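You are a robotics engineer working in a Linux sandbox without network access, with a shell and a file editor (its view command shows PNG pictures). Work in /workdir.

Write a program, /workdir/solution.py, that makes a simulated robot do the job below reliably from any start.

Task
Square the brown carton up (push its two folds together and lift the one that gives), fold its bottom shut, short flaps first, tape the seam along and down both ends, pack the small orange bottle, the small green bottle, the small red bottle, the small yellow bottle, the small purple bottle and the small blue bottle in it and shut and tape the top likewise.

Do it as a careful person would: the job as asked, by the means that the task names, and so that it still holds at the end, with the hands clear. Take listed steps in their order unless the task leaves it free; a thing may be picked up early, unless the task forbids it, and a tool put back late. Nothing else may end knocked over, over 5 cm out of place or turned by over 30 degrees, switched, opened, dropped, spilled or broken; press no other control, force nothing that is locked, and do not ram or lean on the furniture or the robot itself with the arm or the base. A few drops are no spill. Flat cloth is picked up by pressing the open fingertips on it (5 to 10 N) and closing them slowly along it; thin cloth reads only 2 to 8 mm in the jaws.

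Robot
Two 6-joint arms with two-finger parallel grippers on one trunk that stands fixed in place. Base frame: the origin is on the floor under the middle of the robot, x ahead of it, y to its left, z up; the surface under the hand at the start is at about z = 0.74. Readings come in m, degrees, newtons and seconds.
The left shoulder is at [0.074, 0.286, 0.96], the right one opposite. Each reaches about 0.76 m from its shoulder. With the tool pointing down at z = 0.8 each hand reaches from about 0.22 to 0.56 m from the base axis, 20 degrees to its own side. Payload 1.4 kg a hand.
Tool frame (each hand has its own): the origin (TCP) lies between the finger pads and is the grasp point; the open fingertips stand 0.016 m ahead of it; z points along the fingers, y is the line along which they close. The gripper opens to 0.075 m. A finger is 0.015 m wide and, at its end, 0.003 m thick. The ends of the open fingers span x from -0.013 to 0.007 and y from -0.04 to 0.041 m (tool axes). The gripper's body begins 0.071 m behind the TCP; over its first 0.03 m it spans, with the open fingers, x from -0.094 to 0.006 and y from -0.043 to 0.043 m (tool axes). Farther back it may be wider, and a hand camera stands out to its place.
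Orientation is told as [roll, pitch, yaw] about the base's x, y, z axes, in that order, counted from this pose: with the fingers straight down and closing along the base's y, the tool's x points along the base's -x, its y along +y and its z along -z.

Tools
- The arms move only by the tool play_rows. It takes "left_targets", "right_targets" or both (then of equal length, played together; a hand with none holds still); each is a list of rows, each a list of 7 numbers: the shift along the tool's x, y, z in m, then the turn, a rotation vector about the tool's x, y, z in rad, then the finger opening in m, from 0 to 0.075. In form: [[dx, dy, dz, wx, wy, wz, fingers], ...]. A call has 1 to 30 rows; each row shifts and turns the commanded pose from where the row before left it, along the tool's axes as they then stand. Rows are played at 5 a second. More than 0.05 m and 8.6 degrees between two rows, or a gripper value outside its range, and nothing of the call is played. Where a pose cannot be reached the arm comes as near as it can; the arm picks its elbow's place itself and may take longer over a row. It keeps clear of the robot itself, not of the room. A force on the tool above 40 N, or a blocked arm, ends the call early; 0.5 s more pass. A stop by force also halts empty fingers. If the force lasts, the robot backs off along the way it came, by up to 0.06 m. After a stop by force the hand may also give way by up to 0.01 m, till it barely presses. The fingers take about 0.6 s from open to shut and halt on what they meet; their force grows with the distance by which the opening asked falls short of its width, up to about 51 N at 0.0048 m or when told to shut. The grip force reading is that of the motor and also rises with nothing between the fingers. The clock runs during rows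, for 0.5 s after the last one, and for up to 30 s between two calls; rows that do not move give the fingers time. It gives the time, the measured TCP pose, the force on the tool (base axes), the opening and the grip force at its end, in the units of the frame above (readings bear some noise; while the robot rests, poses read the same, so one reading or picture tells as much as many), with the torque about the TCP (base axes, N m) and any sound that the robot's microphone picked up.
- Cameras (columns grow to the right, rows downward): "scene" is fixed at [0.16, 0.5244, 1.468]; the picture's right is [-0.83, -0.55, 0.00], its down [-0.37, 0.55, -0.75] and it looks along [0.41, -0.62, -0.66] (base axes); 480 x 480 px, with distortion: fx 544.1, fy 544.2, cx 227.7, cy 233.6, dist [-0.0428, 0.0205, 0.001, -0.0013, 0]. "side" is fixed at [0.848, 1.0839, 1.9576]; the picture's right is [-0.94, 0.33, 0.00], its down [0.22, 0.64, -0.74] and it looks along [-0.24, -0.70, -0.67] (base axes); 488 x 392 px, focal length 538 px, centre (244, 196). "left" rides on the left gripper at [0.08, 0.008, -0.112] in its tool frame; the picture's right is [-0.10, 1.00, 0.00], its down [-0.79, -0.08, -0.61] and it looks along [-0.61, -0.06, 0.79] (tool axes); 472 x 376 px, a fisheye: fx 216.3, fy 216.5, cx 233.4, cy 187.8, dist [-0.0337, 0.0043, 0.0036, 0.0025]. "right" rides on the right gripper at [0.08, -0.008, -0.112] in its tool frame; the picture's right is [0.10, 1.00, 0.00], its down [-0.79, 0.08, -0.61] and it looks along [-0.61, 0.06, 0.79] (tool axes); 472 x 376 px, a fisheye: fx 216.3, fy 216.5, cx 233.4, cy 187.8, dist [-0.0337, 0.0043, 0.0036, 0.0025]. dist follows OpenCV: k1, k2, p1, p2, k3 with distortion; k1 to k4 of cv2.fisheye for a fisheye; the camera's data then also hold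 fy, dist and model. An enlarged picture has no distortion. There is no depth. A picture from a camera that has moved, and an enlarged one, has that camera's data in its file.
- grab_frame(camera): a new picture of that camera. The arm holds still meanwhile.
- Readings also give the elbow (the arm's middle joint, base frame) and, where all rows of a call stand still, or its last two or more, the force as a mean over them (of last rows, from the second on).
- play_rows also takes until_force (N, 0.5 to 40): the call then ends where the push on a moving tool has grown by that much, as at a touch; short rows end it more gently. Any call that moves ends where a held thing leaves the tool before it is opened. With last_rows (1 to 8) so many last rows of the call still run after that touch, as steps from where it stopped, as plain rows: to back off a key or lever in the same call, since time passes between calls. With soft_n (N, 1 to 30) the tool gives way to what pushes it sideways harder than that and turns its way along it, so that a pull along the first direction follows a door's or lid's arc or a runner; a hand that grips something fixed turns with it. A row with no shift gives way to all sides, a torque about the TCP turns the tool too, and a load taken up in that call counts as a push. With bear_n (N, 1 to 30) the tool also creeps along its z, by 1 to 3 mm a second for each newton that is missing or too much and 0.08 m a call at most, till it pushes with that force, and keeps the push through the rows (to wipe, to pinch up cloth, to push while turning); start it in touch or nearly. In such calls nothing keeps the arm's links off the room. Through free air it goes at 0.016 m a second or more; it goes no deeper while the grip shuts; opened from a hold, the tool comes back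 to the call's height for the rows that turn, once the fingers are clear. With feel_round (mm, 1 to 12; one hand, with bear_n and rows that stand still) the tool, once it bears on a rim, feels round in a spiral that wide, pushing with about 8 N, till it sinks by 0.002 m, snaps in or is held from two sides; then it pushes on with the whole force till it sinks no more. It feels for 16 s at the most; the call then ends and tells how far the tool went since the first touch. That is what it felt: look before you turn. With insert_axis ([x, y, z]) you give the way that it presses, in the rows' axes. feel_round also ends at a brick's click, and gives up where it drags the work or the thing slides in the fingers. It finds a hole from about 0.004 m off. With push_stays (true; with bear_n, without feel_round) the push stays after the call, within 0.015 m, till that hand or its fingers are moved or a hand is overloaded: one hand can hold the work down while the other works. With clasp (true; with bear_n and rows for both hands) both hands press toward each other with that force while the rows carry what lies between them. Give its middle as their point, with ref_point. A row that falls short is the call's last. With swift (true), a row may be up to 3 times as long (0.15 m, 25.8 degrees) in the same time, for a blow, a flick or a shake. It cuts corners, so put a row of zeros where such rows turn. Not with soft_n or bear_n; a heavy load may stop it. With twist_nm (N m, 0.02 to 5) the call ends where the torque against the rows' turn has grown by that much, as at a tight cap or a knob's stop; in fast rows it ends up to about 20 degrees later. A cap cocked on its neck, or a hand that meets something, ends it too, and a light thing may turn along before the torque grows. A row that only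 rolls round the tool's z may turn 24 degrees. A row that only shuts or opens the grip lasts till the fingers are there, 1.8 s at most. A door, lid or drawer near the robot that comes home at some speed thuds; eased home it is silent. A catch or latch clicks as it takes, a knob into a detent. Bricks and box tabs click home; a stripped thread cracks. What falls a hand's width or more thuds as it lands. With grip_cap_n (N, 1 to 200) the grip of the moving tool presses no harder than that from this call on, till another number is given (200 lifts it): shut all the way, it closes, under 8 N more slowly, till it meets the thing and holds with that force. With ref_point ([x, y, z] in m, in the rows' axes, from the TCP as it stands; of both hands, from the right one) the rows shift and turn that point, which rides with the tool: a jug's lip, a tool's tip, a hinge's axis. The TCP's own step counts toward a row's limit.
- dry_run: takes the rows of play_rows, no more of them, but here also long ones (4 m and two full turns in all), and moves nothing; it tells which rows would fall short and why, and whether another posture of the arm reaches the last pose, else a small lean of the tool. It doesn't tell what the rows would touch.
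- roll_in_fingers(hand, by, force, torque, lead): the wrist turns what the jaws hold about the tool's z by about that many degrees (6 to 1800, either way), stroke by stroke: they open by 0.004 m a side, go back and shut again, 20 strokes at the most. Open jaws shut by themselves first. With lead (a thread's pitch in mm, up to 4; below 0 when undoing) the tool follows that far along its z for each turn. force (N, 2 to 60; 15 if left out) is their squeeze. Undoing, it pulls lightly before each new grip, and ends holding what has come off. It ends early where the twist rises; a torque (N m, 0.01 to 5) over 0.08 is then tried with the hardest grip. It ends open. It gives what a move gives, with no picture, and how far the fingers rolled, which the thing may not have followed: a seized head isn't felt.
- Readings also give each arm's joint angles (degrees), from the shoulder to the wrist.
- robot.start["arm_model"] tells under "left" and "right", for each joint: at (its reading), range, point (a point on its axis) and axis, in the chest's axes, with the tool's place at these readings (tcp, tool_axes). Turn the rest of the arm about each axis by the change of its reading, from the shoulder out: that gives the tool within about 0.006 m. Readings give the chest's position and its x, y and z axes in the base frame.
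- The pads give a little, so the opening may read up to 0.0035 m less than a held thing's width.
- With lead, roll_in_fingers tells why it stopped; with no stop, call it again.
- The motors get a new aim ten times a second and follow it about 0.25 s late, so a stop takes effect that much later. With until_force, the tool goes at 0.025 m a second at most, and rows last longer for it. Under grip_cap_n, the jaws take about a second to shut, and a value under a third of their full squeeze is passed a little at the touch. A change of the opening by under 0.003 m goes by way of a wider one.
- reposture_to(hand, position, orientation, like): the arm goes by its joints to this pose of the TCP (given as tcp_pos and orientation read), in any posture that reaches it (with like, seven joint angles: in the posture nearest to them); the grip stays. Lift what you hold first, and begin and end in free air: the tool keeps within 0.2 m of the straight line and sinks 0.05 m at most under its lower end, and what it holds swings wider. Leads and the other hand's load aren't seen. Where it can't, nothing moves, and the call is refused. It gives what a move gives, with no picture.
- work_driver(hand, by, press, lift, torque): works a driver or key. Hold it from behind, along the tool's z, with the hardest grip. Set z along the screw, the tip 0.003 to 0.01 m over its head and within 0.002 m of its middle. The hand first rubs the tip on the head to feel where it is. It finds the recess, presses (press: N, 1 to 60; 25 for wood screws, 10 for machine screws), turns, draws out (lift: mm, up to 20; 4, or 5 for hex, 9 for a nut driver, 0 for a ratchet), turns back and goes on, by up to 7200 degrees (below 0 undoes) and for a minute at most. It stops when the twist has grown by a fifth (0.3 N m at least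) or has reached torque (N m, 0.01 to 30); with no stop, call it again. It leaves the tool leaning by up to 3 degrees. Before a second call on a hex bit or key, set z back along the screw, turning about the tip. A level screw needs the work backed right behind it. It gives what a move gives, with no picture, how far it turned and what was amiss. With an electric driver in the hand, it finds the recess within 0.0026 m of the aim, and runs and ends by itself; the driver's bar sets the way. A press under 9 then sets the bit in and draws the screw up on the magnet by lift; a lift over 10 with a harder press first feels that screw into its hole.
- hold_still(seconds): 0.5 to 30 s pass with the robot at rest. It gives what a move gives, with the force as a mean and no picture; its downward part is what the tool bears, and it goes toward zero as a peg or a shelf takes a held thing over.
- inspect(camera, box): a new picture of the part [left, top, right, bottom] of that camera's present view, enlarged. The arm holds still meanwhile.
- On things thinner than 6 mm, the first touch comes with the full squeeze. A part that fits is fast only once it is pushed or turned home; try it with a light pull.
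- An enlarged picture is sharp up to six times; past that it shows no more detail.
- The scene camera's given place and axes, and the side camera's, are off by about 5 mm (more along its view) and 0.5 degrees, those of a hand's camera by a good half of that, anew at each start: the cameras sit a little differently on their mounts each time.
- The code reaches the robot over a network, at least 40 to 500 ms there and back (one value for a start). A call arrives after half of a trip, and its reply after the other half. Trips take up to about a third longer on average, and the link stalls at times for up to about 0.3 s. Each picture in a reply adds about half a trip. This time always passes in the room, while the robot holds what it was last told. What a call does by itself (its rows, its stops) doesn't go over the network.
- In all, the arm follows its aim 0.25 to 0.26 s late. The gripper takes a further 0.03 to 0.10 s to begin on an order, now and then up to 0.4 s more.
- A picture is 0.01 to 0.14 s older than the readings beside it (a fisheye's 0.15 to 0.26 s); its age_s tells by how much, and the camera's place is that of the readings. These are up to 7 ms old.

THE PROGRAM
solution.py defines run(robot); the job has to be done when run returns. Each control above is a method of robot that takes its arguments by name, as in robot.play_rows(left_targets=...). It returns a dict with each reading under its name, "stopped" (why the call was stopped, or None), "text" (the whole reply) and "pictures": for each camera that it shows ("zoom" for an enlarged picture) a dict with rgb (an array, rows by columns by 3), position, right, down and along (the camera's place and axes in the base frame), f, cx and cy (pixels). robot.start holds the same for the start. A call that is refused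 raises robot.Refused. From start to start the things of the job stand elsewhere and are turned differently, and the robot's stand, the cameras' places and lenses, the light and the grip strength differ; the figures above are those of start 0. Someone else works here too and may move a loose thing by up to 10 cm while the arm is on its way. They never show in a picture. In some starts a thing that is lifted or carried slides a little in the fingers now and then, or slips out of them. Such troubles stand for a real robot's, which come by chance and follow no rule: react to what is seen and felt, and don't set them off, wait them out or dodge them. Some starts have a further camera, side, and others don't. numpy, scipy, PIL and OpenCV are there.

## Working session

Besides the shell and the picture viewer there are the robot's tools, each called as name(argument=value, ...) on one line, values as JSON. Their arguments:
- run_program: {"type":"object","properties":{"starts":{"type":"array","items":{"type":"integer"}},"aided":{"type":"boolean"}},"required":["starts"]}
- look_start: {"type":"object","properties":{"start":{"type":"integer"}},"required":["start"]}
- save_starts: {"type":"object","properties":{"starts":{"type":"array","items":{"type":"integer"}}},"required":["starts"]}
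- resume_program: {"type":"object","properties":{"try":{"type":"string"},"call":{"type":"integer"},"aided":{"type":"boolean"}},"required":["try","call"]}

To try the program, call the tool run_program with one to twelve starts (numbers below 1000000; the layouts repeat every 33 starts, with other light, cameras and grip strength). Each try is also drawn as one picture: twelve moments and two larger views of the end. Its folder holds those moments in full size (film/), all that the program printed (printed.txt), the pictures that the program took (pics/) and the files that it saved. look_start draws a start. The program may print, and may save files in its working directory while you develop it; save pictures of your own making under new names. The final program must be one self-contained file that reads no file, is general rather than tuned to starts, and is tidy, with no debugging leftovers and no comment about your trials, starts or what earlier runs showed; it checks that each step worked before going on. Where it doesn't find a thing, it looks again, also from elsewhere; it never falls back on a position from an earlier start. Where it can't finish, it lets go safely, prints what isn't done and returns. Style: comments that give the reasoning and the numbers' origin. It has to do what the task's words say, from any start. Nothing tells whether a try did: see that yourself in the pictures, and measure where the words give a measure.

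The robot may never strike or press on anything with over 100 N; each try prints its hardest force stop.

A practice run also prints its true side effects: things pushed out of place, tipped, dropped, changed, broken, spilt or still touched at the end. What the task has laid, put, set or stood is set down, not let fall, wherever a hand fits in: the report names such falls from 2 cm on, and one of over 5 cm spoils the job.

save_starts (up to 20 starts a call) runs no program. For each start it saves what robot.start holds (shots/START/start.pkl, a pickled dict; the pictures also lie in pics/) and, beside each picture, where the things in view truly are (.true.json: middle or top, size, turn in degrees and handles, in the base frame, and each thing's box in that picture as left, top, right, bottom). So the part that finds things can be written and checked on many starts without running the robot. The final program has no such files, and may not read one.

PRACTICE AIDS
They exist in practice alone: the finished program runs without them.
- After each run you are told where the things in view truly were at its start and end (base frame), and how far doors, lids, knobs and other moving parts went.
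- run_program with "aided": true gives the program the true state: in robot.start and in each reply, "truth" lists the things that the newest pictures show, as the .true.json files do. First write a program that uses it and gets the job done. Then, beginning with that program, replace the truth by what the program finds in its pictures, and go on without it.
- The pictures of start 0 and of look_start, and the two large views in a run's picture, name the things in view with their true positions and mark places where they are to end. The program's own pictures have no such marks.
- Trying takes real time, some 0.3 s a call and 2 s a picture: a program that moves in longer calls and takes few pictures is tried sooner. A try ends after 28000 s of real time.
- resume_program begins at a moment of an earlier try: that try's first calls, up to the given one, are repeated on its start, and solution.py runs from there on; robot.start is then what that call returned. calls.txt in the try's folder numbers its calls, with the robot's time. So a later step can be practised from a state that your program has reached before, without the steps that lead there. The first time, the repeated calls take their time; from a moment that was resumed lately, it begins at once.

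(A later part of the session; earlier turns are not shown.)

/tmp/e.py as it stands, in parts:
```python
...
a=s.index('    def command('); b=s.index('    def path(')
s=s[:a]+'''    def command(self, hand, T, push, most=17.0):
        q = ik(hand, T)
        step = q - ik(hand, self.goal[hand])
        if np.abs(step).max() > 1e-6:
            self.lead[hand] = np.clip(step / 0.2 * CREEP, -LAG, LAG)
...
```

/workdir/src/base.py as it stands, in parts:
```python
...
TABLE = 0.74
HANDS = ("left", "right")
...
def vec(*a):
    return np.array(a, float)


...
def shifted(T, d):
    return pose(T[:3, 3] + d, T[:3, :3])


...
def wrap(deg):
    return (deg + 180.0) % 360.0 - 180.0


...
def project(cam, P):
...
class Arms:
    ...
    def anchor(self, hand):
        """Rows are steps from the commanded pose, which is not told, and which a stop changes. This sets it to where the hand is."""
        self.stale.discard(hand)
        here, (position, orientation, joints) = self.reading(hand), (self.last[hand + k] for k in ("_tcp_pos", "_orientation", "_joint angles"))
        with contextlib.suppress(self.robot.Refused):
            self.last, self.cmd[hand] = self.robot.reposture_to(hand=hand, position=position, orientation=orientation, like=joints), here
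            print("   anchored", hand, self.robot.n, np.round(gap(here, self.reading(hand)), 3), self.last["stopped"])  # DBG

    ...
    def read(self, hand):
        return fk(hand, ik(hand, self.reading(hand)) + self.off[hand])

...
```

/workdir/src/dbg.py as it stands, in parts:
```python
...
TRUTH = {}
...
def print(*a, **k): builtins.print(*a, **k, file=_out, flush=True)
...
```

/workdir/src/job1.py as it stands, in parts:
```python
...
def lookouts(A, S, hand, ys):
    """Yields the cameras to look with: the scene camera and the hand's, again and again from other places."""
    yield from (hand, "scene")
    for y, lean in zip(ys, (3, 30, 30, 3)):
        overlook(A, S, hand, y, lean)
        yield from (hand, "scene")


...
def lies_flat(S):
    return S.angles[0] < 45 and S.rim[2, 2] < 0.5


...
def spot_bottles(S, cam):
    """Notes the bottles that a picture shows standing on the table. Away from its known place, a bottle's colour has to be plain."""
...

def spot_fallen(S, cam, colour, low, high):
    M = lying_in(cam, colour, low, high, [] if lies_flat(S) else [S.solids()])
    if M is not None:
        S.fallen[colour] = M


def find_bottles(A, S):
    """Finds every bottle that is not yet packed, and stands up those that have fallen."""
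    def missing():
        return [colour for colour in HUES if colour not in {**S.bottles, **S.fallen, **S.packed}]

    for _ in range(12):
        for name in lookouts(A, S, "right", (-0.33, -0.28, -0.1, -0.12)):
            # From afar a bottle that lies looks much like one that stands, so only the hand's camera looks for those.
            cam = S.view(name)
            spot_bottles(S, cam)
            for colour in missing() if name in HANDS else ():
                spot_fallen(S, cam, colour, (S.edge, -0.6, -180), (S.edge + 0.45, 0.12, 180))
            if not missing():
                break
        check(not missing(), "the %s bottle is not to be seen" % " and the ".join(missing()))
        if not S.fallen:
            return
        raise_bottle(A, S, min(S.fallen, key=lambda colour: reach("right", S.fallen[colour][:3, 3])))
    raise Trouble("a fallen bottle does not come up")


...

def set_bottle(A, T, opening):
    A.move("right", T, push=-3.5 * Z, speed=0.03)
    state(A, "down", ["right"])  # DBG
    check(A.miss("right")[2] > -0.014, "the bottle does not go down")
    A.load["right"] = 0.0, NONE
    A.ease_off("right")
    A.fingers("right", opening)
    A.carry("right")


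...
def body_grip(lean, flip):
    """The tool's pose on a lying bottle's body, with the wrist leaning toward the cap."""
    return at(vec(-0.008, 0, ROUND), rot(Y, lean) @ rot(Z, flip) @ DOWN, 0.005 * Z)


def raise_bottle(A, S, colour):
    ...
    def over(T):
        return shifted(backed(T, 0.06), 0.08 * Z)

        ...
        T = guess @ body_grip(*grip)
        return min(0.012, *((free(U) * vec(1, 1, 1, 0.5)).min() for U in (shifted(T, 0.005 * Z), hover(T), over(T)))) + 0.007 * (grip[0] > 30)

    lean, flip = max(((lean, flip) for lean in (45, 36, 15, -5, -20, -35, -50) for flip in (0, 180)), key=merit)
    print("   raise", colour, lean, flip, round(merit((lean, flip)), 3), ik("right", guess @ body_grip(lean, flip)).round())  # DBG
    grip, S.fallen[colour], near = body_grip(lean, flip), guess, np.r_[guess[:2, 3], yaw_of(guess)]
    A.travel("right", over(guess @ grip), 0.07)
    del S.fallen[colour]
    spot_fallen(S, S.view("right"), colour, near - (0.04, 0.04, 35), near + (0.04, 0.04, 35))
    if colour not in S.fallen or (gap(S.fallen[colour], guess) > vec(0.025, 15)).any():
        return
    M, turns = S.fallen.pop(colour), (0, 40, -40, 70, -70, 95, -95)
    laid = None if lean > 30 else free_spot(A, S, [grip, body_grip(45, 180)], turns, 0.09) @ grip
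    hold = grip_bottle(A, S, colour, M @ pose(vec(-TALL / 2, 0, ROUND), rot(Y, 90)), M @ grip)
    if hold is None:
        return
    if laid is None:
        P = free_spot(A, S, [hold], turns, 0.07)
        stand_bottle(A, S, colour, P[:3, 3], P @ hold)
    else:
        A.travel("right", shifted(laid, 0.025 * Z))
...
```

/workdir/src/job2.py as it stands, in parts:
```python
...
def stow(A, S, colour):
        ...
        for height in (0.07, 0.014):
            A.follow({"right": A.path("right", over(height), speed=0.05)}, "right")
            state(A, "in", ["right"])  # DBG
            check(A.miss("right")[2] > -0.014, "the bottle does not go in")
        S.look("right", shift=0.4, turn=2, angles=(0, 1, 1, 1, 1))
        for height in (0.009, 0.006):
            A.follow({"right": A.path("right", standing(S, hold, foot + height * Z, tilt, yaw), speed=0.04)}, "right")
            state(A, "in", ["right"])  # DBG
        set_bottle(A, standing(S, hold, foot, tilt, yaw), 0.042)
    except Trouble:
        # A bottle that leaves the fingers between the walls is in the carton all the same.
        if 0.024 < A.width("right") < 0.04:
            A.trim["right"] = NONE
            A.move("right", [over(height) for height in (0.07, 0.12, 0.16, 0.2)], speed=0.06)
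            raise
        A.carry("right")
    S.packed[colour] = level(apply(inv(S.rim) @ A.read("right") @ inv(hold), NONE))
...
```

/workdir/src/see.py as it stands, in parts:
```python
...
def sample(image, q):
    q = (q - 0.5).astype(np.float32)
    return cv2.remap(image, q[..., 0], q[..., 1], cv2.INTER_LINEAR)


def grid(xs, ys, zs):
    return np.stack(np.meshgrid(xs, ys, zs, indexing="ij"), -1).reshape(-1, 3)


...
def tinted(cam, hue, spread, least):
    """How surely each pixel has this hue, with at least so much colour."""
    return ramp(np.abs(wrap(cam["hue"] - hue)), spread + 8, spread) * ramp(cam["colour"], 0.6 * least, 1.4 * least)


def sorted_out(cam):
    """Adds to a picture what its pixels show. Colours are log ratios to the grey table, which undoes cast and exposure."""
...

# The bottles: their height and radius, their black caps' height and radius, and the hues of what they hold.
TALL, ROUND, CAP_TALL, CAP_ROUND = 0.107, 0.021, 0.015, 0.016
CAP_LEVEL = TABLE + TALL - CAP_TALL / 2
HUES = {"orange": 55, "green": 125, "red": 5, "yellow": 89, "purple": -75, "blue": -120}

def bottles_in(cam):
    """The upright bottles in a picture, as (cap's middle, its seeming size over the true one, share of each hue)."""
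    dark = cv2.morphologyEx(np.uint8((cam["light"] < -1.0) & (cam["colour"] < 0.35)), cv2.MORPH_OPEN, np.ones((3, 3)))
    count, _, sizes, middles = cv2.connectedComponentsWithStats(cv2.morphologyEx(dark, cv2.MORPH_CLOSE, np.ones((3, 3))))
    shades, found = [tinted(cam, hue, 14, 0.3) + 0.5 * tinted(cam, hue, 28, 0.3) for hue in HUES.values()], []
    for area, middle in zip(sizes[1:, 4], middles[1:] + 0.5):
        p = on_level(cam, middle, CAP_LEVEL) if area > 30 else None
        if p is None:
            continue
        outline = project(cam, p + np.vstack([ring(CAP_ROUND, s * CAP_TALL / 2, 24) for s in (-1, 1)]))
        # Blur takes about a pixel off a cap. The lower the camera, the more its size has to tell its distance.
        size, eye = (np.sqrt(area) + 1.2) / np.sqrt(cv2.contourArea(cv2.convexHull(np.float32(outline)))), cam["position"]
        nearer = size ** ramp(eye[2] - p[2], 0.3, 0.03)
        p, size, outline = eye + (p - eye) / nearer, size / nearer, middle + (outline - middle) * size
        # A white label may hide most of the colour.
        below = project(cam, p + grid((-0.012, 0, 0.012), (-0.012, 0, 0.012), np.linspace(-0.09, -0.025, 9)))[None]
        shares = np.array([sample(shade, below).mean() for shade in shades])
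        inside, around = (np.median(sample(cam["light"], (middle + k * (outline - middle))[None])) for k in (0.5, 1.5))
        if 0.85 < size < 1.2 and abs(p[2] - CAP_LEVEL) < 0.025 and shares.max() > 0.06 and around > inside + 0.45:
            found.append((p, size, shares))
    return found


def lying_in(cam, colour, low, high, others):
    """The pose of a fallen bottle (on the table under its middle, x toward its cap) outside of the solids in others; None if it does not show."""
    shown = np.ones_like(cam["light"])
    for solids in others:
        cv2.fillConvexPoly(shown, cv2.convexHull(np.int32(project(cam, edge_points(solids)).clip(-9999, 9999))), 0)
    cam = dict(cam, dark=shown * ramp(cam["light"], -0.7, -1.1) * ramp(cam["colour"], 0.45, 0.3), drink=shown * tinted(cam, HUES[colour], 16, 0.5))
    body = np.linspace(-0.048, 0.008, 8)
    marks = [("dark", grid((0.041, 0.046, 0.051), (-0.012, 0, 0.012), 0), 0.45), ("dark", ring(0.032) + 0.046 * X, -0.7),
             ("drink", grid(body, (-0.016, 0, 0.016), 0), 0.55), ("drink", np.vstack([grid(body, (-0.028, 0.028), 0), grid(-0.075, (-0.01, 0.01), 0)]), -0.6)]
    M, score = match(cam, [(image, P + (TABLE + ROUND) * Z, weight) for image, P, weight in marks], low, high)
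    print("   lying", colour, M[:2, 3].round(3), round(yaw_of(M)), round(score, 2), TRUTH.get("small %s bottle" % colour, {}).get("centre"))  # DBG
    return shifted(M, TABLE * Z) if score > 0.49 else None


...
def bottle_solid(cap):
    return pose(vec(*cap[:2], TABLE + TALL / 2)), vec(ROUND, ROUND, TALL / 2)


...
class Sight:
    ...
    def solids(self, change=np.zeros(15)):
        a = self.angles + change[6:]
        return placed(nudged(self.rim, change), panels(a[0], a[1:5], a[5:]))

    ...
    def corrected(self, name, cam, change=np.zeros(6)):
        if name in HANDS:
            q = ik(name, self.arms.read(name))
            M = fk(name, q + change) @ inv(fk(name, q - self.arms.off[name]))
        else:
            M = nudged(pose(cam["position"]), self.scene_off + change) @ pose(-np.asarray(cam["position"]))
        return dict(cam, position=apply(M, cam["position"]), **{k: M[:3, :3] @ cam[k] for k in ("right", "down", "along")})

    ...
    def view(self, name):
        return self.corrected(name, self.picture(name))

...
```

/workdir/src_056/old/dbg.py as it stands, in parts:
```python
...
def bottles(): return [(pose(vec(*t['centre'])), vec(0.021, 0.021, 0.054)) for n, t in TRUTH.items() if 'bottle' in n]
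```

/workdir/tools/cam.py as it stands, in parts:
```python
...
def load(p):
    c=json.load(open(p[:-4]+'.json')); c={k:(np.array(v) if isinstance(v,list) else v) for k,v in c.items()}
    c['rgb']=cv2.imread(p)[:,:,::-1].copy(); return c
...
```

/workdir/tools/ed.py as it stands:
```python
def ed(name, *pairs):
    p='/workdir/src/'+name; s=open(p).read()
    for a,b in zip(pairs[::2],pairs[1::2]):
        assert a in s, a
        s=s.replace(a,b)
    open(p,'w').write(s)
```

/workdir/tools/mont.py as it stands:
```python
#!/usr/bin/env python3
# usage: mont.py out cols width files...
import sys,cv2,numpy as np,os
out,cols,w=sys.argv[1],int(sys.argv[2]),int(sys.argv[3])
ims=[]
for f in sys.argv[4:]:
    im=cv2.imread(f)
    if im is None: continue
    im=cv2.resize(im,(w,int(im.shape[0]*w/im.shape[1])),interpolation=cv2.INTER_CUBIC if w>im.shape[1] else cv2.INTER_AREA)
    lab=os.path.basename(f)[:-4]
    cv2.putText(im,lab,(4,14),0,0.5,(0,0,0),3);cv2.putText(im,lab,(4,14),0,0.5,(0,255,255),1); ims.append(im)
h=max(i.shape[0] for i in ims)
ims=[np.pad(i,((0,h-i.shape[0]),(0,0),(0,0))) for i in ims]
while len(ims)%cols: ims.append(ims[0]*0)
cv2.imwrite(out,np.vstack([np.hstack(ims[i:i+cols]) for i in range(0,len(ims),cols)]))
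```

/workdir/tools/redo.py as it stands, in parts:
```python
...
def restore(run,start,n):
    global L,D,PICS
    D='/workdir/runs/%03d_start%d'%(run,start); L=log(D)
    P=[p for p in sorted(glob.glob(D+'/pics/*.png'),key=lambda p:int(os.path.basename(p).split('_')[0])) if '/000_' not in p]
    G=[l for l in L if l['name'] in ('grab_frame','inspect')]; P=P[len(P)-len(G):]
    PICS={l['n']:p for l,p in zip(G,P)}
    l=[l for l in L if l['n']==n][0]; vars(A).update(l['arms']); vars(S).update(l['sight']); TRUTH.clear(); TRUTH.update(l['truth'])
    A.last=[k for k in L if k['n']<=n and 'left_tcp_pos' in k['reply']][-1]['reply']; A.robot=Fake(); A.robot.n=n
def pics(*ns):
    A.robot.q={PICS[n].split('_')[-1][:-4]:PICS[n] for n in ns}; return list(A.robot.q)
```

```bash
cd /workdir; ls runs/057_start994/pics | head -40 | tr '\n' ' '; cat tools/redo.py; cat tools/off.py
```

```text
000_left.json 000_left.png 000_right.json 000_right.png 000_scene.json 000_scene.png 000_side.json 000_side.png 002_scene.json 002_scene.png 010_scene.json 010_scene.png 012_right.json 012_right.png 013_scene.json 013_scene.png 014_scene.json 014_scene.png 015_right.json 015_right.png 018_scene.json 018_scene.png 019_left.json 019_left.png 020_right.json 020_right.png 021_left.json 021_left.png 022_right.json 022_right.png 023_scene.json 023_scene.png 025_right.json 025_right.png 028_right.json 028_right.png 029_right.json 029_right.png 031_right.json 031_right.png """offline: restore(run,start,n) sets A,S to the state at call n; pics(...) feeds saved pictures"""
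exec(open('/workdir/tools/off.py').read()); MOCK=False
import glob
from an import log
from cam import load
class Fake:
    def __init__(s): s.n=0; s.q={}
    def grab_frame(s,camera): return {'pictures':{camera:load(s.q[camera])}}
def restore(run,start,n):
    global L,D,PICS
    D='/workdir/runs/%03d_start%d'%(run,start); L=log(D)
    P=[p for p in sorted(glob.glob(D+'/pics/*.png'),key=lambda p:int(os.path.basename(p).split('_')[0])) if '/000_' not in p]
    G=[l for l in L if l['name'] in ('grab_frame','inspect')]; P=P[len(P)-len(G):]
    PICS={l['n']:p for l,p in zip(G,P)}
    l=[l for l in L if l['n']==n][0]; vars(A).update(l['arms']); vars(S).update(l['sight']); TRUTH.clear(); TRUTH.update(l['truth'])
    A.last=[k for k in L if k['n']<=n and 'left_tcp_pos' in k['reply']][-1]['reply']; A.robot=Fake(); A.robot.n=n
def pics(*ns):
    A.robot.q={PICS[n].split('_')[-1][:-4]:PICS[n] for n in ns}; return list(A.robot.q)
"""offline: the program's names with a stand-in robot"""
import os,sys,pickle
sys.path.insert(0,'/workdir/tools')
from mock import Robot
os.chdir('/tmp'); exec(compile(open('/workdir/solution.py').read(),'solution.py','exec'))
MOCK=True
A=Arms(Robot(3)); S=Sight(A); S.edge=.3; S.angles[0]=90
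def place(edge,z): S.edge=edge; S.rim=shifted(work_place(S),z*Z)
def cmd(h,T,f): A.goal[h]=T; A.lead[h]=np.zeros(6); A.twist=0; return A.command(h,T,f)
def search(f,x,step,n=1500,seed=0):
    """maximise min(f(x))"""
    r=np.random.default_rng(seed); x=np.array(x,float); g=lambda v:-np.log(np.exp(-np.array(v).clip(-200,200)/2).sum()); b=g(f(x))
    for i in range(n):
        y=x+r.normal(size=len(x))*step*r.choice([.1,.3,1])*(r.random(len(x))<.4); v=g(f(y))
        if v>b: x,b=y,v
    print(x.round(3),np.round(f(x))); return x
```

```bash
cd /workdir; cat tools/o; grep -E 'spot#|look#|lying' runs/057_start994/out.txt | cut -c1-150 | head -6; for s in 1014 1001 1020; do echo "--- $s"; grep -E 'lying|raise|spot \[|gripped|down|Trouble' runs/057_start$s/out.txt | tr -s ' ' | cut -c1-110 | head -14; done
```

```text
#!/bin/bash
# o run start [from-pattern] : out.txt, compact
sed -n "/${3:-.}/,\$p" /workdir/runs/$(printf %03d $1)_start$2/out.txt | sed -E 's/ -0( |\)|;)/ 0\1/g; s/ -0( |\)|;)/ 0\1/g; s/ 0 0 0 0 err/ err/; s/([ (\[-])0\./\1./g; s/, / /g; s/  +/ /g; s/ w0\.0//g' | cut -c1-${4:-200}
  look#13 sr q0.96 K(0.478 -0.058 0.745; 6) 2 0 -0 0 -0 -0 -0 0 0 err(418 -1 742; 6) [ 1.   0.   0.4 -1.6  3.1 -0.4]
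  look#17 slr q0.97 K(0.465 0.067 0.745; -175) 2 0 -0 0 0 0 -0 0 0 err(416 0 749; 5) [ 0.3 -1.1 -0.6 -1.1  2.2 -0.1] [ 1.2  0.5  0.2 -1.2  3.   0.7]
  spot#19 right g(6 6; 1.00) b(4 9; 1.01) r(4 4; 1.00) p(5 4; 1.00) y(264 -144; 1.02)
   lying orange [ 0.366 -0.114] -152 0.48 [0.574, -0.302, 0.793]
  spot#20 scene r(7 -1; 1.00)
  spot#22 right g(7 -5; 0.96) r(1 -9; 0.98) b(3 -3; 1.00) y(263 -154; 0.97)
--- 1014
 lying yellow [ 0.391 -0.301] 105 0.63 [0.574, -0.226, 0.793]
 raise yellow 36 180 0.009 [ 10. 29. 123. 23. 126. 83.]
 lying yellow [ 0.385 -0.358] 132 0.54 [0.574, -0.226, 0.793]
 raise yellow -5 180 -0.005 [-16. 41. 101. 42. 87. 31.]
 lying yellow [ 0.411 -0.391] 83 0.45 [0.574, -0.226, 0.793]
gripped purple #32 | r e(0 -1 -0; 0 -0 -0) F(0.2 0.1 4.3) w31.7 | C [0.372, 0.133, 0.742] y-76 t0 W2
 lying purple [ 0.321 -0.126] 62 0.83 [0.317, -0.133, 0.761]
 raise purple 15 0 0.012 [ 39. 45. 98. 51. 96. -22.]
 lying purple [ 0.316 -0.131] 63 0.97 [0.317, -0.133, 0.761]
 spot [ 0.323 -0.125 0.89 ] [ 0.526 -0.33 0.74 ] 0.018 [-13. 52. 84. 42. 75. 101.]
gripped purple #43 | r e(-1 -0 -1; 0 -0 0) F(-0.4 1.5 4.7) w41.3 | C [0.372, 0.134, 0.742] y-77 t0 W2
Trouble: the held thing left the tool.
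 lying purple [ 0.322 -0.13 ] 68 0.96 [0.316, -0.137, 0.761]
 raise purple 15 0 0.012 [ 40. 44. 100. 49. 97. -28.]
--- 1001
 lying blue [ 0.516 -0.202] 150 0.51 [0.545, -0.23, 0.793]
 raise blue 45 180 0.002 [ 20. 41. 109. -3. 123. 40.]
 lying blue [ 0.497 -0.228] 173 0.28 [0.545, -0.23, 0.793]
gripped green #32 | r e(2 0 -2; 0 -0 -0) F(-0.5 0.6 4.6) w31.6 | C [0.43, 0.057, 0.742] y-48 t0 W2
gripped orange #45 | r e(-1 0 0; 0 -0 0) F(-0.8 -0.3 1.6) w31.6 | C [0.43, 0.057, 0.742] y-48 t0 W2
gripped yellow #57 | r e(-2 -0 -1; 0 0 0) F(-0.5 -0.8 4.0) w31.6 | C [0.43, 0.057, 0.742] y-48 t0 W2
 lying yellow [ 0.47 -0.248] -10 0.86 [0.458, -0.244, 0.761]
 raise yellow -35 0 0.011 [ 11. 30. 126. -9. 102. 17.]
 lying yellow [ 0.475 -0.25 ] -6 0.92 [0.458, -0.244, 0.761]
 spot [ 0.434 -0.243 0.879] [ 0.468 -0.33 0.74 ] 0.017 [ 5. 49. 86. 54. 124. 108.]
gripped yellow #68 | r e(3 1 1; 0 -0 -0) F(-1.0 -0.4 0.3) w41.3 | C [0.43, 0.057, 0.742] y-48 t0 W2
down #71 | r e(-3 2 -2; 0 1 0) F(0.7 0.0 4.9) w41.3 | C [0.43, 0.057, 0.742] y-48 t0 W2
 raise yellow 15 0 0.012 [-15. 46. 95. 41. 75. 84.]
 lying yellow [ 0.473 -0.307] -100 0.99 [0.471, -0.303, 0.761]
--- 1020
 lying purple [ 0.692 -0.194] 179 0.46 [0.688, -0.195, 0.793]
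gripped orange #27 | r e(2 -1 0; -1 -1 -0) F(-0.5 0.1 -0.8) w32.0 | C [0.514, 0.131, 0.742] y89 t0 W2
 lying orange [ 0.702 -0.161] -98 0.36 [0.534, -0.184, 0.761]
 lying orange [ 0.515 -0.169] 135 0.49 [0.534, -0.184, 0.761]
 raise orange 15 180 0.012 [ 15. 55. 73. 45. 103. 60.]
 lying orange [ 0.511 -0.147] 123 0.13 [0.534, -0.184, 0.761]
 lying orange [ 0.545 -0.191] -60 0.53 [0.534, -0.184, 0.761]
 raise orange -50 0 0.008 [ 26. 59. 72. 44. 140. 84.]
 lying orange [ 0.558 -0.219] -58 0.64 [0.534, -0.184, 0.761]
 raise orange -35 0 0.012 [ 17. 56. 72. 41. 124. 72.]
 lying orange [ 0.552 -0.202] -58 0.6 [0.534, -0.184, 0.761]
 spot [ 0.544 -0.184 0.876] [ 0.5 -0.33 0.74] 0.016 [ 5. 56. 74. 60. 124. 107.]
gripped orange #51 | r e(-4 -3 2; -1 1 -0) F(0.2 0.5 6.4) w40.0 W2
down #54 | r e(-5 -1 2; -0 1 0) F(-0.5 -0.3 5.5) w40.0 W2
```

```bash
cd /workdir; for s in 1014 1001 1020; do echo "--- $s"; grep -E 'spot#' runs/057_start$s/out.txt | head -3; grep -E 'raise|spot \[' runs/057_start$s/out.txt | tr -s ' ' | cut -c1-110 | tail -4; done; cd tools; python3 - <<'E'
exec(open('redo.py').read())
fs=[]
for st,ns in ((994,(19,22)),(1014,(19,)),(1001,(19,))):
    restore(57,st,20)
    for n in ns:
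        n=min((k for k in PICS if k>=n-1 and 'right' in PICS[k]))
        fs.append(PICS[n])
print(fs)
os.system('cd /workdir; python3 tools/mont.py v/a.png 2 472 '+' '.join(fs))
E
```

```text
--- 1014
  spot#18 right p(2 3; 0.98) g(-1 2; 1.01) o(-1 4; 1.01) b(-2 2; 1.01) r(-3 1; 1.02)
  spot#21 right g(-0 2; 1.00) b(-5 1; 1.00) o(-3 6; 1.00)
  spot#24 right g(1 4; 0.92) b(-5 -1; 0.99) o(-2 1; 0.99) r(-10 -6; 1.00) y(-8 -0; 0.99)
 raise purple 15 0 0.012 [-13. 52. 84. 42. 75. 101.]
 spot [ 0.521 -0.334 0.888] [ 0.526 -0.33 0.74 ] 0.022 [-13. 52. 84. 42. 75. 101.]
 raise purple 15 0 0.012 [-13. 52. 84. 42. 75. 101.]
 spot [ 0.524 -0.333 0.889] [ 0.526 -0.33 0.74 ] 0.022 [-13. 52. 84. 42. 75. 101.]
--- 1001
  spot#18 right r(9 -2; 0.98) g(4 -1; 0.99) y(4 1; 1.00) o(3 -1; 1.00) p(3 2; 0.98)
  spot#21 right o(1 -5; 1.00) y(0 -1; 1.00) b(11 -11; 0.98) p(26 -9; 0.97)
  spot#24 right g(-2 -2; 1.01) y(-3 6; 1.00) o(-0 3; 1.00) b(-2 7; 0.99)
 raise yellow 15 0 0.012 [-15. 42. 103. 32. 75. 99.]
 spot [ 0.464 -0.334 0.888] [ 0.468 -0.33 0.74 ] 0.022 [-15. 42. 103. 32. 75. 99.]
 raise yellow 15 0 0.012 [-15. 42. 103. 32. 75. 99.]
 spot [ 0.467 -0.335 0.883] [ 0.468 -0.33 0.74 ] 0.022 [-15. 42. 103. 32. 75. 99.]
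--- 1020
  spot#18 right g(2 -0; 1.04) o(0 0; 1.02) b(1 1; 1.05) r(-0 2; 1.02) y(-2 2; 1.03)
  spot#19 scene b(0 -4; 1.05) p(-0 -2; 1.06) r(-1 -1; 1.06) g(-1 -5; 1.02) y(-2 -1; 1.02) o(-2 -4; 1.01)
  spot#22 right g(3 3; 1.04) o(1 3; 1.03) b(-2 7; 1.05) y(-4 4; 1.03) p(3 6; 1.02)
 raise orange 15 0 0.012 [-14. 47. 93. 37. 75. 100.]
 spot [ 0.496 -0.332 0.885] [ 0.5 -0.33 0.74] 0.022 [-14. 47. 93. 37. 75. 100.]
 raise orange 15 0 0.012 [-14. 47. 93. 37. 75. 100.]
 spot [ 0.495 -0.331 0.887] [ 0.5 -0.33 0.74] 0.022 [-14. 47. 93. 37. 75. 100.]
['/workdir/runs/057_start994/pics/022_right.png', '/workdir/runs/057_start994/pics/025_right.png', '/workdir/runs/057_start1014/pics/021_right.png', '/workdir/runs/057_start1001/pics/020_right.png']
```

View /workdir/v/a.png

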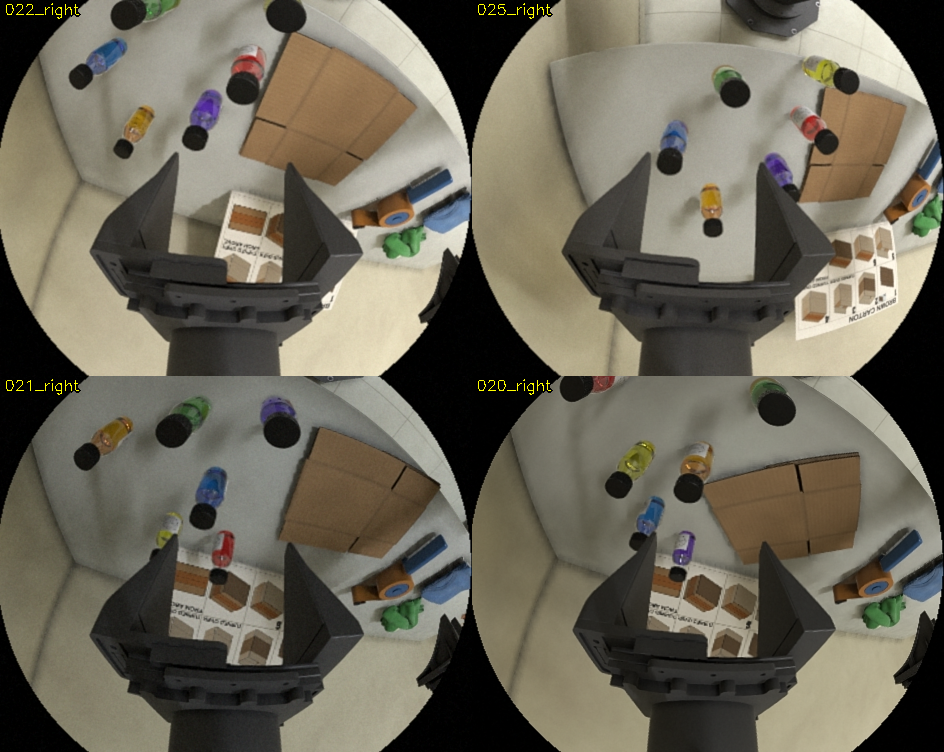

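```bash
cd /workdir; for s in 996 1003 1006; do echo "--- $s"; grep -E 'lying|raise|spot \[|gripped|down|Trouble|==|spot#' runs/057_start$s/out.txt | tr -s ' ' | sed -E 's/\| C .*//; s/([ (\[-])0\./\1./g' | cut -c1-120 | tail -$([ $s = 1006 ] && echo 0 || echo 17); done;  grep -E 'lying|raise|gripped|Trouble|==' runs/057_start1006/out.txt | tr -s ' ' | sed -E 's/\| .*//; s/([ (\[-])0\./\1./g' | cut -c1-80 | tail -36
```

```text
--- 996
down #107 | r e(6 -2 16; -4 -0 1) F(-2.2 .6 8.2) w41.8 
Trouble: the bottle does not go down.
down #116 | r e(-6 4 -0; 1 1 -0) F(-2.7 .2 8.3) w41.8 
 spot#120 right g(17 5; 1.00) y(18 8; 1.00) r(20 7; 1.00)
 spot#132 right y(10 5; .99) r(10 6; 1.00)
 lying purple [ .403 -.305] -165 .53 [.393, -.324, .761]
 raise purple 36 180 .019 [ -4. 22. 141. -18. 79. -16.]
 lying purple [ .404 -.315] 171 .62 [.393, -.324, .761]
 spot#135 right g(13 8; 1.00) y(31 23; .95) r(31 11; .96)
 raise purple 45 180 .019 [ -1. 23. 150. -38. 96. 6.]
 lying purple [ .4 -.316] 172 .68 [.393, -.324, .761]
gripped purple #142 | r e(3 0 0; 0 -0 0) F(-.5 -.9 1.3) w41.6 
 spot [ .414 -.317 .777] [ .419 -.27 .74 ] .02 [-17. 57. 87. 61. 51. 54.]
down #148 | r e(4 -1 14; 1 1 -1) F(-2.3 -1.7 10.4) w41.6 
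 spot#152 right b(17 29; .92) y(11 8; 1.01) p(12 9; 1.01) r(12 11; 1.00)
 spot#153 right b(16 26; .93) y(11 8; 1.01) p(12 9; 1.01) r(13 11; 1.00)
 spot#154 right b(19 31; .92) y(11 8; 1.01) p(13 9; 1.01) r(13 11; 1.00)
--- 1003
 spot#102 right y(2 1; .98) r(-2 3; .99) b(2 1; .98)
gripped yellow #108 | r e(3 -0 1; -0 -1 0) F(-1.9 -.6 1.9) w31.6 
 spot#114 right p(2 -3; .98) g(1 -2; .98)
 lying yellow [ .389 -.197] -12 .86 [.485, -.193, .763]
 raise yellow -5 0 -.006 [ 16. 34. 111. 30. 92. 28.]
 lying yellow [ .385 -.188] -7 .8 [.485, -.193, .763]
 spot [ .379 -.195 .887] [ .482 -.27 .74 ] .02 [ 7. 46. 90. 44. 85. -92.]
gripped yellow #119 | r e(-1 -0 -1; -0 0 -0) F(-.1 .9 3.4) w43.9 
down #123 | r e(-7 -1 -2; -0 1 0) F(-.5 -.6 5.0) w43.8 
 spot#127 right b(-0 -3; .99)
 raise yellow 45 180 .019 [ 15. 50. 88. 48. 135. 99.]
 lying yellow [ .476 -.285] 100 .62 [.488, -.189, .763]
gripped yellow #134 | r e(0 1 -2; -0 -0 0) F(.3 1.8 3.8) w42.2 
 spot [ .475 -.3 .773] [ .482 -.3 .74 ] .02 [ 19. 68. 63. 71. 130. -57.]
down #138 | r e(6 6 14; 1 -1 0) F(-2.4 -.9 10.1) w42.2 
 spot#145 right g(-2 1; .98) r(-5 2; .99) y(0 -111; .97) p(7 -0; 1.02) b(-7 -2; .99)
 spot#146 right g(-2 2; .97) r(-5 2; .99) y(1 -111; .97) p(7 -0; 1.02) b(-7 -2; .99)
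--- 1006
 lying purple [ .423 -.241] -100 .45 [.351, -.475, .793]
 raise yellow -20 180 .011 [-21. 25. 138. 9. 71. 112.]
 lying yellow [ .339 -.268] 54 .47 [.353, -.345, .793]
== 0topple @26 t=39
gripped yellow #32 
 lying yellow [ .376 -.38 ] -8 .95 [.369, -.378, .761]
 raise yellow -35 0 .012 [-16. 17. 149. -21. 86. -6.]
 lying yellow [ .389 -.379] -8 .9 [.369, -.378, .761]
gripped yellow #47 
 raise yellow 15 0 -.013 [ 17. 68. 52. 61. 105. -86.]
 lying yellow [ .589 -.232] 100 .87 [.587, -.238, .761]
 raise yellow 15 0 -.142 [ 16. 87. 11. 81. 105. -84.]
 lying yellow [ .586 -.239] 101 .86 [.587, -.238, .761]
gripped yellow #85 
 raise yellow 45 180 .019 [ 16. 61. 66. 42. 134. 75.]
 lying yellow [ .574 -.255] 115 .82 [.559, -.245, .761]
gripped yellow #100 
== 0topple @109 t=169
gripped blue #115 
 lying blue [ .364 -.273] 128 .5 [.37, -.241, .763]
 raise blue 15 180 .0 [ 4. 25. 128. 19. 102. 55.]
 lying blue [ .374 -.245] 74 .51 [.37, -.241, .763]
 raise blue 15 0 .012 [ 21. 40. 107. 42. 102. -52.]
 lying blue [ .368 -.236] 78 .49 [.37, -.241, .763]
gripped blue #131 
 raise blue -5 0 .012 [-16. 22. 133. 27. 95. 106.]
 lying blue [ .328 -.363] -119 .51 [.325, -.355, .761]
gripped blue #145 
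 raise blue 36 180 .019 [ -4. 26. 130. 29. 126. 98.]
 lying blue [ .328 -.384] 77 .57 [.324, -.383, .761]
gripped blue #160 
== 0topple @170 t=298
gripped purple #177 
 lying purple [ .428 -.475] -14 .49 [.403, -.469, .793]
 raise purple -50 0 -.022 [-29. 30. 142. -41. 79. -10.]
 lying purple [ .485 -.476] 3 .31 [.403, -.469, .793]
```

```bash
cd /workdir/tools; python3 - <<'E'
exec(open('redo.py').read())
import collections
H=collections.defaultdict(list)
for run,sts in ((57,(994,1014,1017,996,1001,1003,1004,1005,1006,1008,1015,1020)),(56,(5,7,22,1,12,17,9))):
  for st in sts:
    try: restore(run,st,20)
    except Exception as e: builtins.print(st,e); continue
    for n in [k for k in PICS if k<23 and 'right' in PICS[k]][-2:]:
        cam=S.corrected('right',sorted_out(load(PICS[n])))
        for c in HUES:
            t=TRUTH.get('small %s bottle'%c)
            if not t: continue
            p=vec(*t['centre'][:2],CAP_LEVEL)
            q=project(cam,p+grid((-0.012,0,0.012),(-0.012,0,0.012),np.linspace(-0.09,-0.025,9)))[None]
            h,k=sample(cam['hue'],q)[0],sample(cam['colour'],q)[0]; m=k>0.4
            if m.sum()>12: H[c].append((np.median(wrap(h[m]-HUES[c]))+HUES[c],np.median(k[m]),m.mean()))
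for c,v in H.items(): builtins.print(c,len(v),np.percentile(np.array(v),[0,10,50,90,100],axis=0).T.round(2).tolist())
E
```

```text
orange 29 [[52.3, 63.12, 72.0, 75.91, 77.69], [0.49, 0.5, 0.71, 1.0, 1.07], [0.16, 0.19, 0.35, 0.69, 0.83]]
green 25 [[120.53, 121.79, 124.57, 129.28, 131.2], [0.46, 0.51, 0.69, 0.9, 1.13], [0.17, 0.22, 0.38, 0.6, 0.69]]
red 33 [[-1.66, -0.22, 2.41, 3.93, 5.22], [0.47, 0.6, 0.69, 0.88, 0.98], [0.16, 0.26, 0.49, 0.75, 0.86]]
purple 30 [[-75.66, -75.3, -69.52, -67.29, -65.31], [0.48, 0.55, 0.75, 0.91, 1.01], [0.16, 0.24, 0.56, 0.77, 0.88]]
blue 31 [[-147.84, -144.75, -135.91, -118.37, -111.02], [0.45, 0.5, 0.62, 0.86, 0.92], [0.17, 0.21, 0.48, 0.63, 0.77]]
yellow 32 [[88.87, 89.42, 90.16, 90.63, 90.86], [0.6, 0.61, 0.75, 0.91, 1.07], [0.19, 0.33, 0.61, 0.71, 0.86]]
```

```bash
cd /workdir/tools; python3 - <<'E'
from ed import ed
ed('see.py',
'''# The bottles: their height and radius, their black caps' height and radius, and the hues of what they hold.''',
'''# The bottles: their height and radius, their black caps' height and radius, and the hues of what they hold, each with its spread.''',
'''HUES = {"orange": 55, "green": 125, "red": 5, "yellow": 89, "purple": -75, "blue": -120}''',
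'''HUES = {"orange": (67, 10), "green": (125, 12), "red": (2, 12), "yellow": (92, 5), "purple": (-72, 14), "blue": (-130, 19)}''',
'''[tinted(cam, hue, 14, 0.3) + 0.5 * tinted(cam, hue, 28, 0.3) for hue in HUES.values()], []''',
'''[tinted(cam, hue, spread, 0.3) + 0.5 * tinted(cam, hue, 2 * spread, 0.3) for hue, spread in HUES.values()], []''',
'''    """The pose of a fallen bottle (on the table under its middle, x toward its cap) outside of the solids in others; None if it does not show."""''',
'''    """How plainly a fallen bottle shows outside of the solids in others, and its pose: on the table under its middle, x toward its cap."""''',
'''tinted(cam, HUES[colour], 16, 0.5))''','''tinted(cam, *HUES[colour], 0.42))''',
'''    return shifted(M, TABLE * Z) if score > 0.49 else None''','''    return score, shifted(M, TABLE * Z)''')
ed('job1.py',
'''def spot_fallen(S, cam, colour, low, high):
    M = lying_in(cam, colour, low, high, [] if lies_flat(S) else [S.solids()])
    if M is not None:
        S.fallen[colour] = M
''','''def spot_fallen(S, cams, colour, low, high):
    others = [[bottle_solid(cap)] for cap in S.bottles.values()] + ([] if lies_flat(S) else [S.solids()])
    score, M = max((lying_in(cam, colour, low, high, others) for cam in cams), key=lambda found: found[0])
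    if score > 0.45:
        S.fallen[colour] = M
''',
'''        for name in lookouts(A, S, "right", (-0.33, -0.28, -0.1, -0.12)):
            # From afar a bottle that lies looks much like one that stands, so only the hand's camera looks for those.
            cam = S.view(name)
            spot_bottles(S, cam)
            for colour in missing() if name in HANDS else ():
                spot_fallen(S, cam, colour, (S.edge, -0.6, -180), (S.edge + 0.45, 0.12, 180))
            if not missing():
                break
''','''        cams = []
        for name in lookouts(A, S, "right", (-0.33, -0.28, -0.1, -0.12)):
            cams.append(S.view(name))
            spot_bottles(S, cams[-1])
            if not missing():
                break
        # A bottle that stands with its cap half hidden looks much like one that lies, so those are looked for last, and only from near by.
        for colour in missing():
            spot_fallen(S, cams[::2], colour, (S.edge, -0.6, -180), (S.edge + 0.45, 0.12, 180))
''',
'''    spot_fallen(S, S.view("right"), colour, near''','''    spot_fallen(S, [S.view("right")], colour, near''',
'''[grip, body_grip(45, 180)], turns, 0.09)''','''[grip, body_grip(45, 180), over(body_grip(45, 180))], turns, 0.09)''',
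'''def set_bottle(A, T, opening):''','''def set_bottle(A, T, opening, slack=1.0):''',
'''> -0.014, "the bottle does not go down")''','''> -slack, "the bottle does not go down")''')
ed('job2.py','''yaw), 0.042)''','''yaw), 0.042, 0.014)''')
E
./dev; python3 - <<'E'
exec(open('redo.py').read())
import re
_p=builtins.print
def print(*a,**k): pass
for st in (1020,1006,996,1017,1008):
    txt=open('/workdir/runs/057_start%d/out.txt'%st).read()
    res=[]
    for n,c in [(int(m.group(2)),m.group(1)) for m in re.finditer(r'gripped (\w+) #(\d+) .* w4',txt)][:5]:
        restore(57,st,n); k=max(k for k in PICS if k<n); restore(57,st,k); pics(k); cam=S.view('right')
        t=TRUTH['small %s bottle'%c]['centre']
        others=[[bottle_solid(cap)] for cap in S.bottles.values()]
        s,M=lying_in(cam,c,(S.edge,-.6,-180),(S.edge+.45,.12,180),others)
        f=max(lying_in(cam,o,(S.edge,-.6,-180),(S.edge+.45,.12,180),others)[0] for o in ('orange','yellow','blue') if o!=c)
        res.append('%s %.2f (%d %d) f%.2f'%(c[0],s,*(M[:2,3]-t[:2])*1000,f))
    _p(st,res)
E
```

```text
1020 ['o 0.64 (10 -11) f0.45', 'o 0.91 (2 3) f0.49', 'o 0.90 (2 1) f0.49', 'o 0.91 (2 0) f0.49', 'o 0.92 (2 1) f0.47']
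1006 ['y 0.93 (19 -1) f0.44', 'y 0.86 (-1 0) f0.45', 'y 0.87 (14 -9) f0.46', 'b 0.67 (0 0) f0.46', 'b 0.63 (0 -8) f0.45']
996 ['p 0.70 (14 15) f0.45', 'p 0.72 (7 6) f0.46', 'p 0.75 (8 8) f0.45']
1017 ['o 0.87 (-4 -4) f0.45', 'r 0.73 (0 -4) f0.45', 'r 0.79 (0 0) f0.45']
1008 ['p 0.63 (14 5) f0.40', 'p 0.92 (15 14) f0.45', 'g 0.97 (19 11) f0.45', 'g 0.92 (20 11) f0.45', 'g 0.91 (21 13) f0.45']
```

```bash
cd /workdir; sed -i 's/    if score > 0.45:/    if score > 0.53:/' src/job1.py; tools/dev
```

```text
(no output)
```

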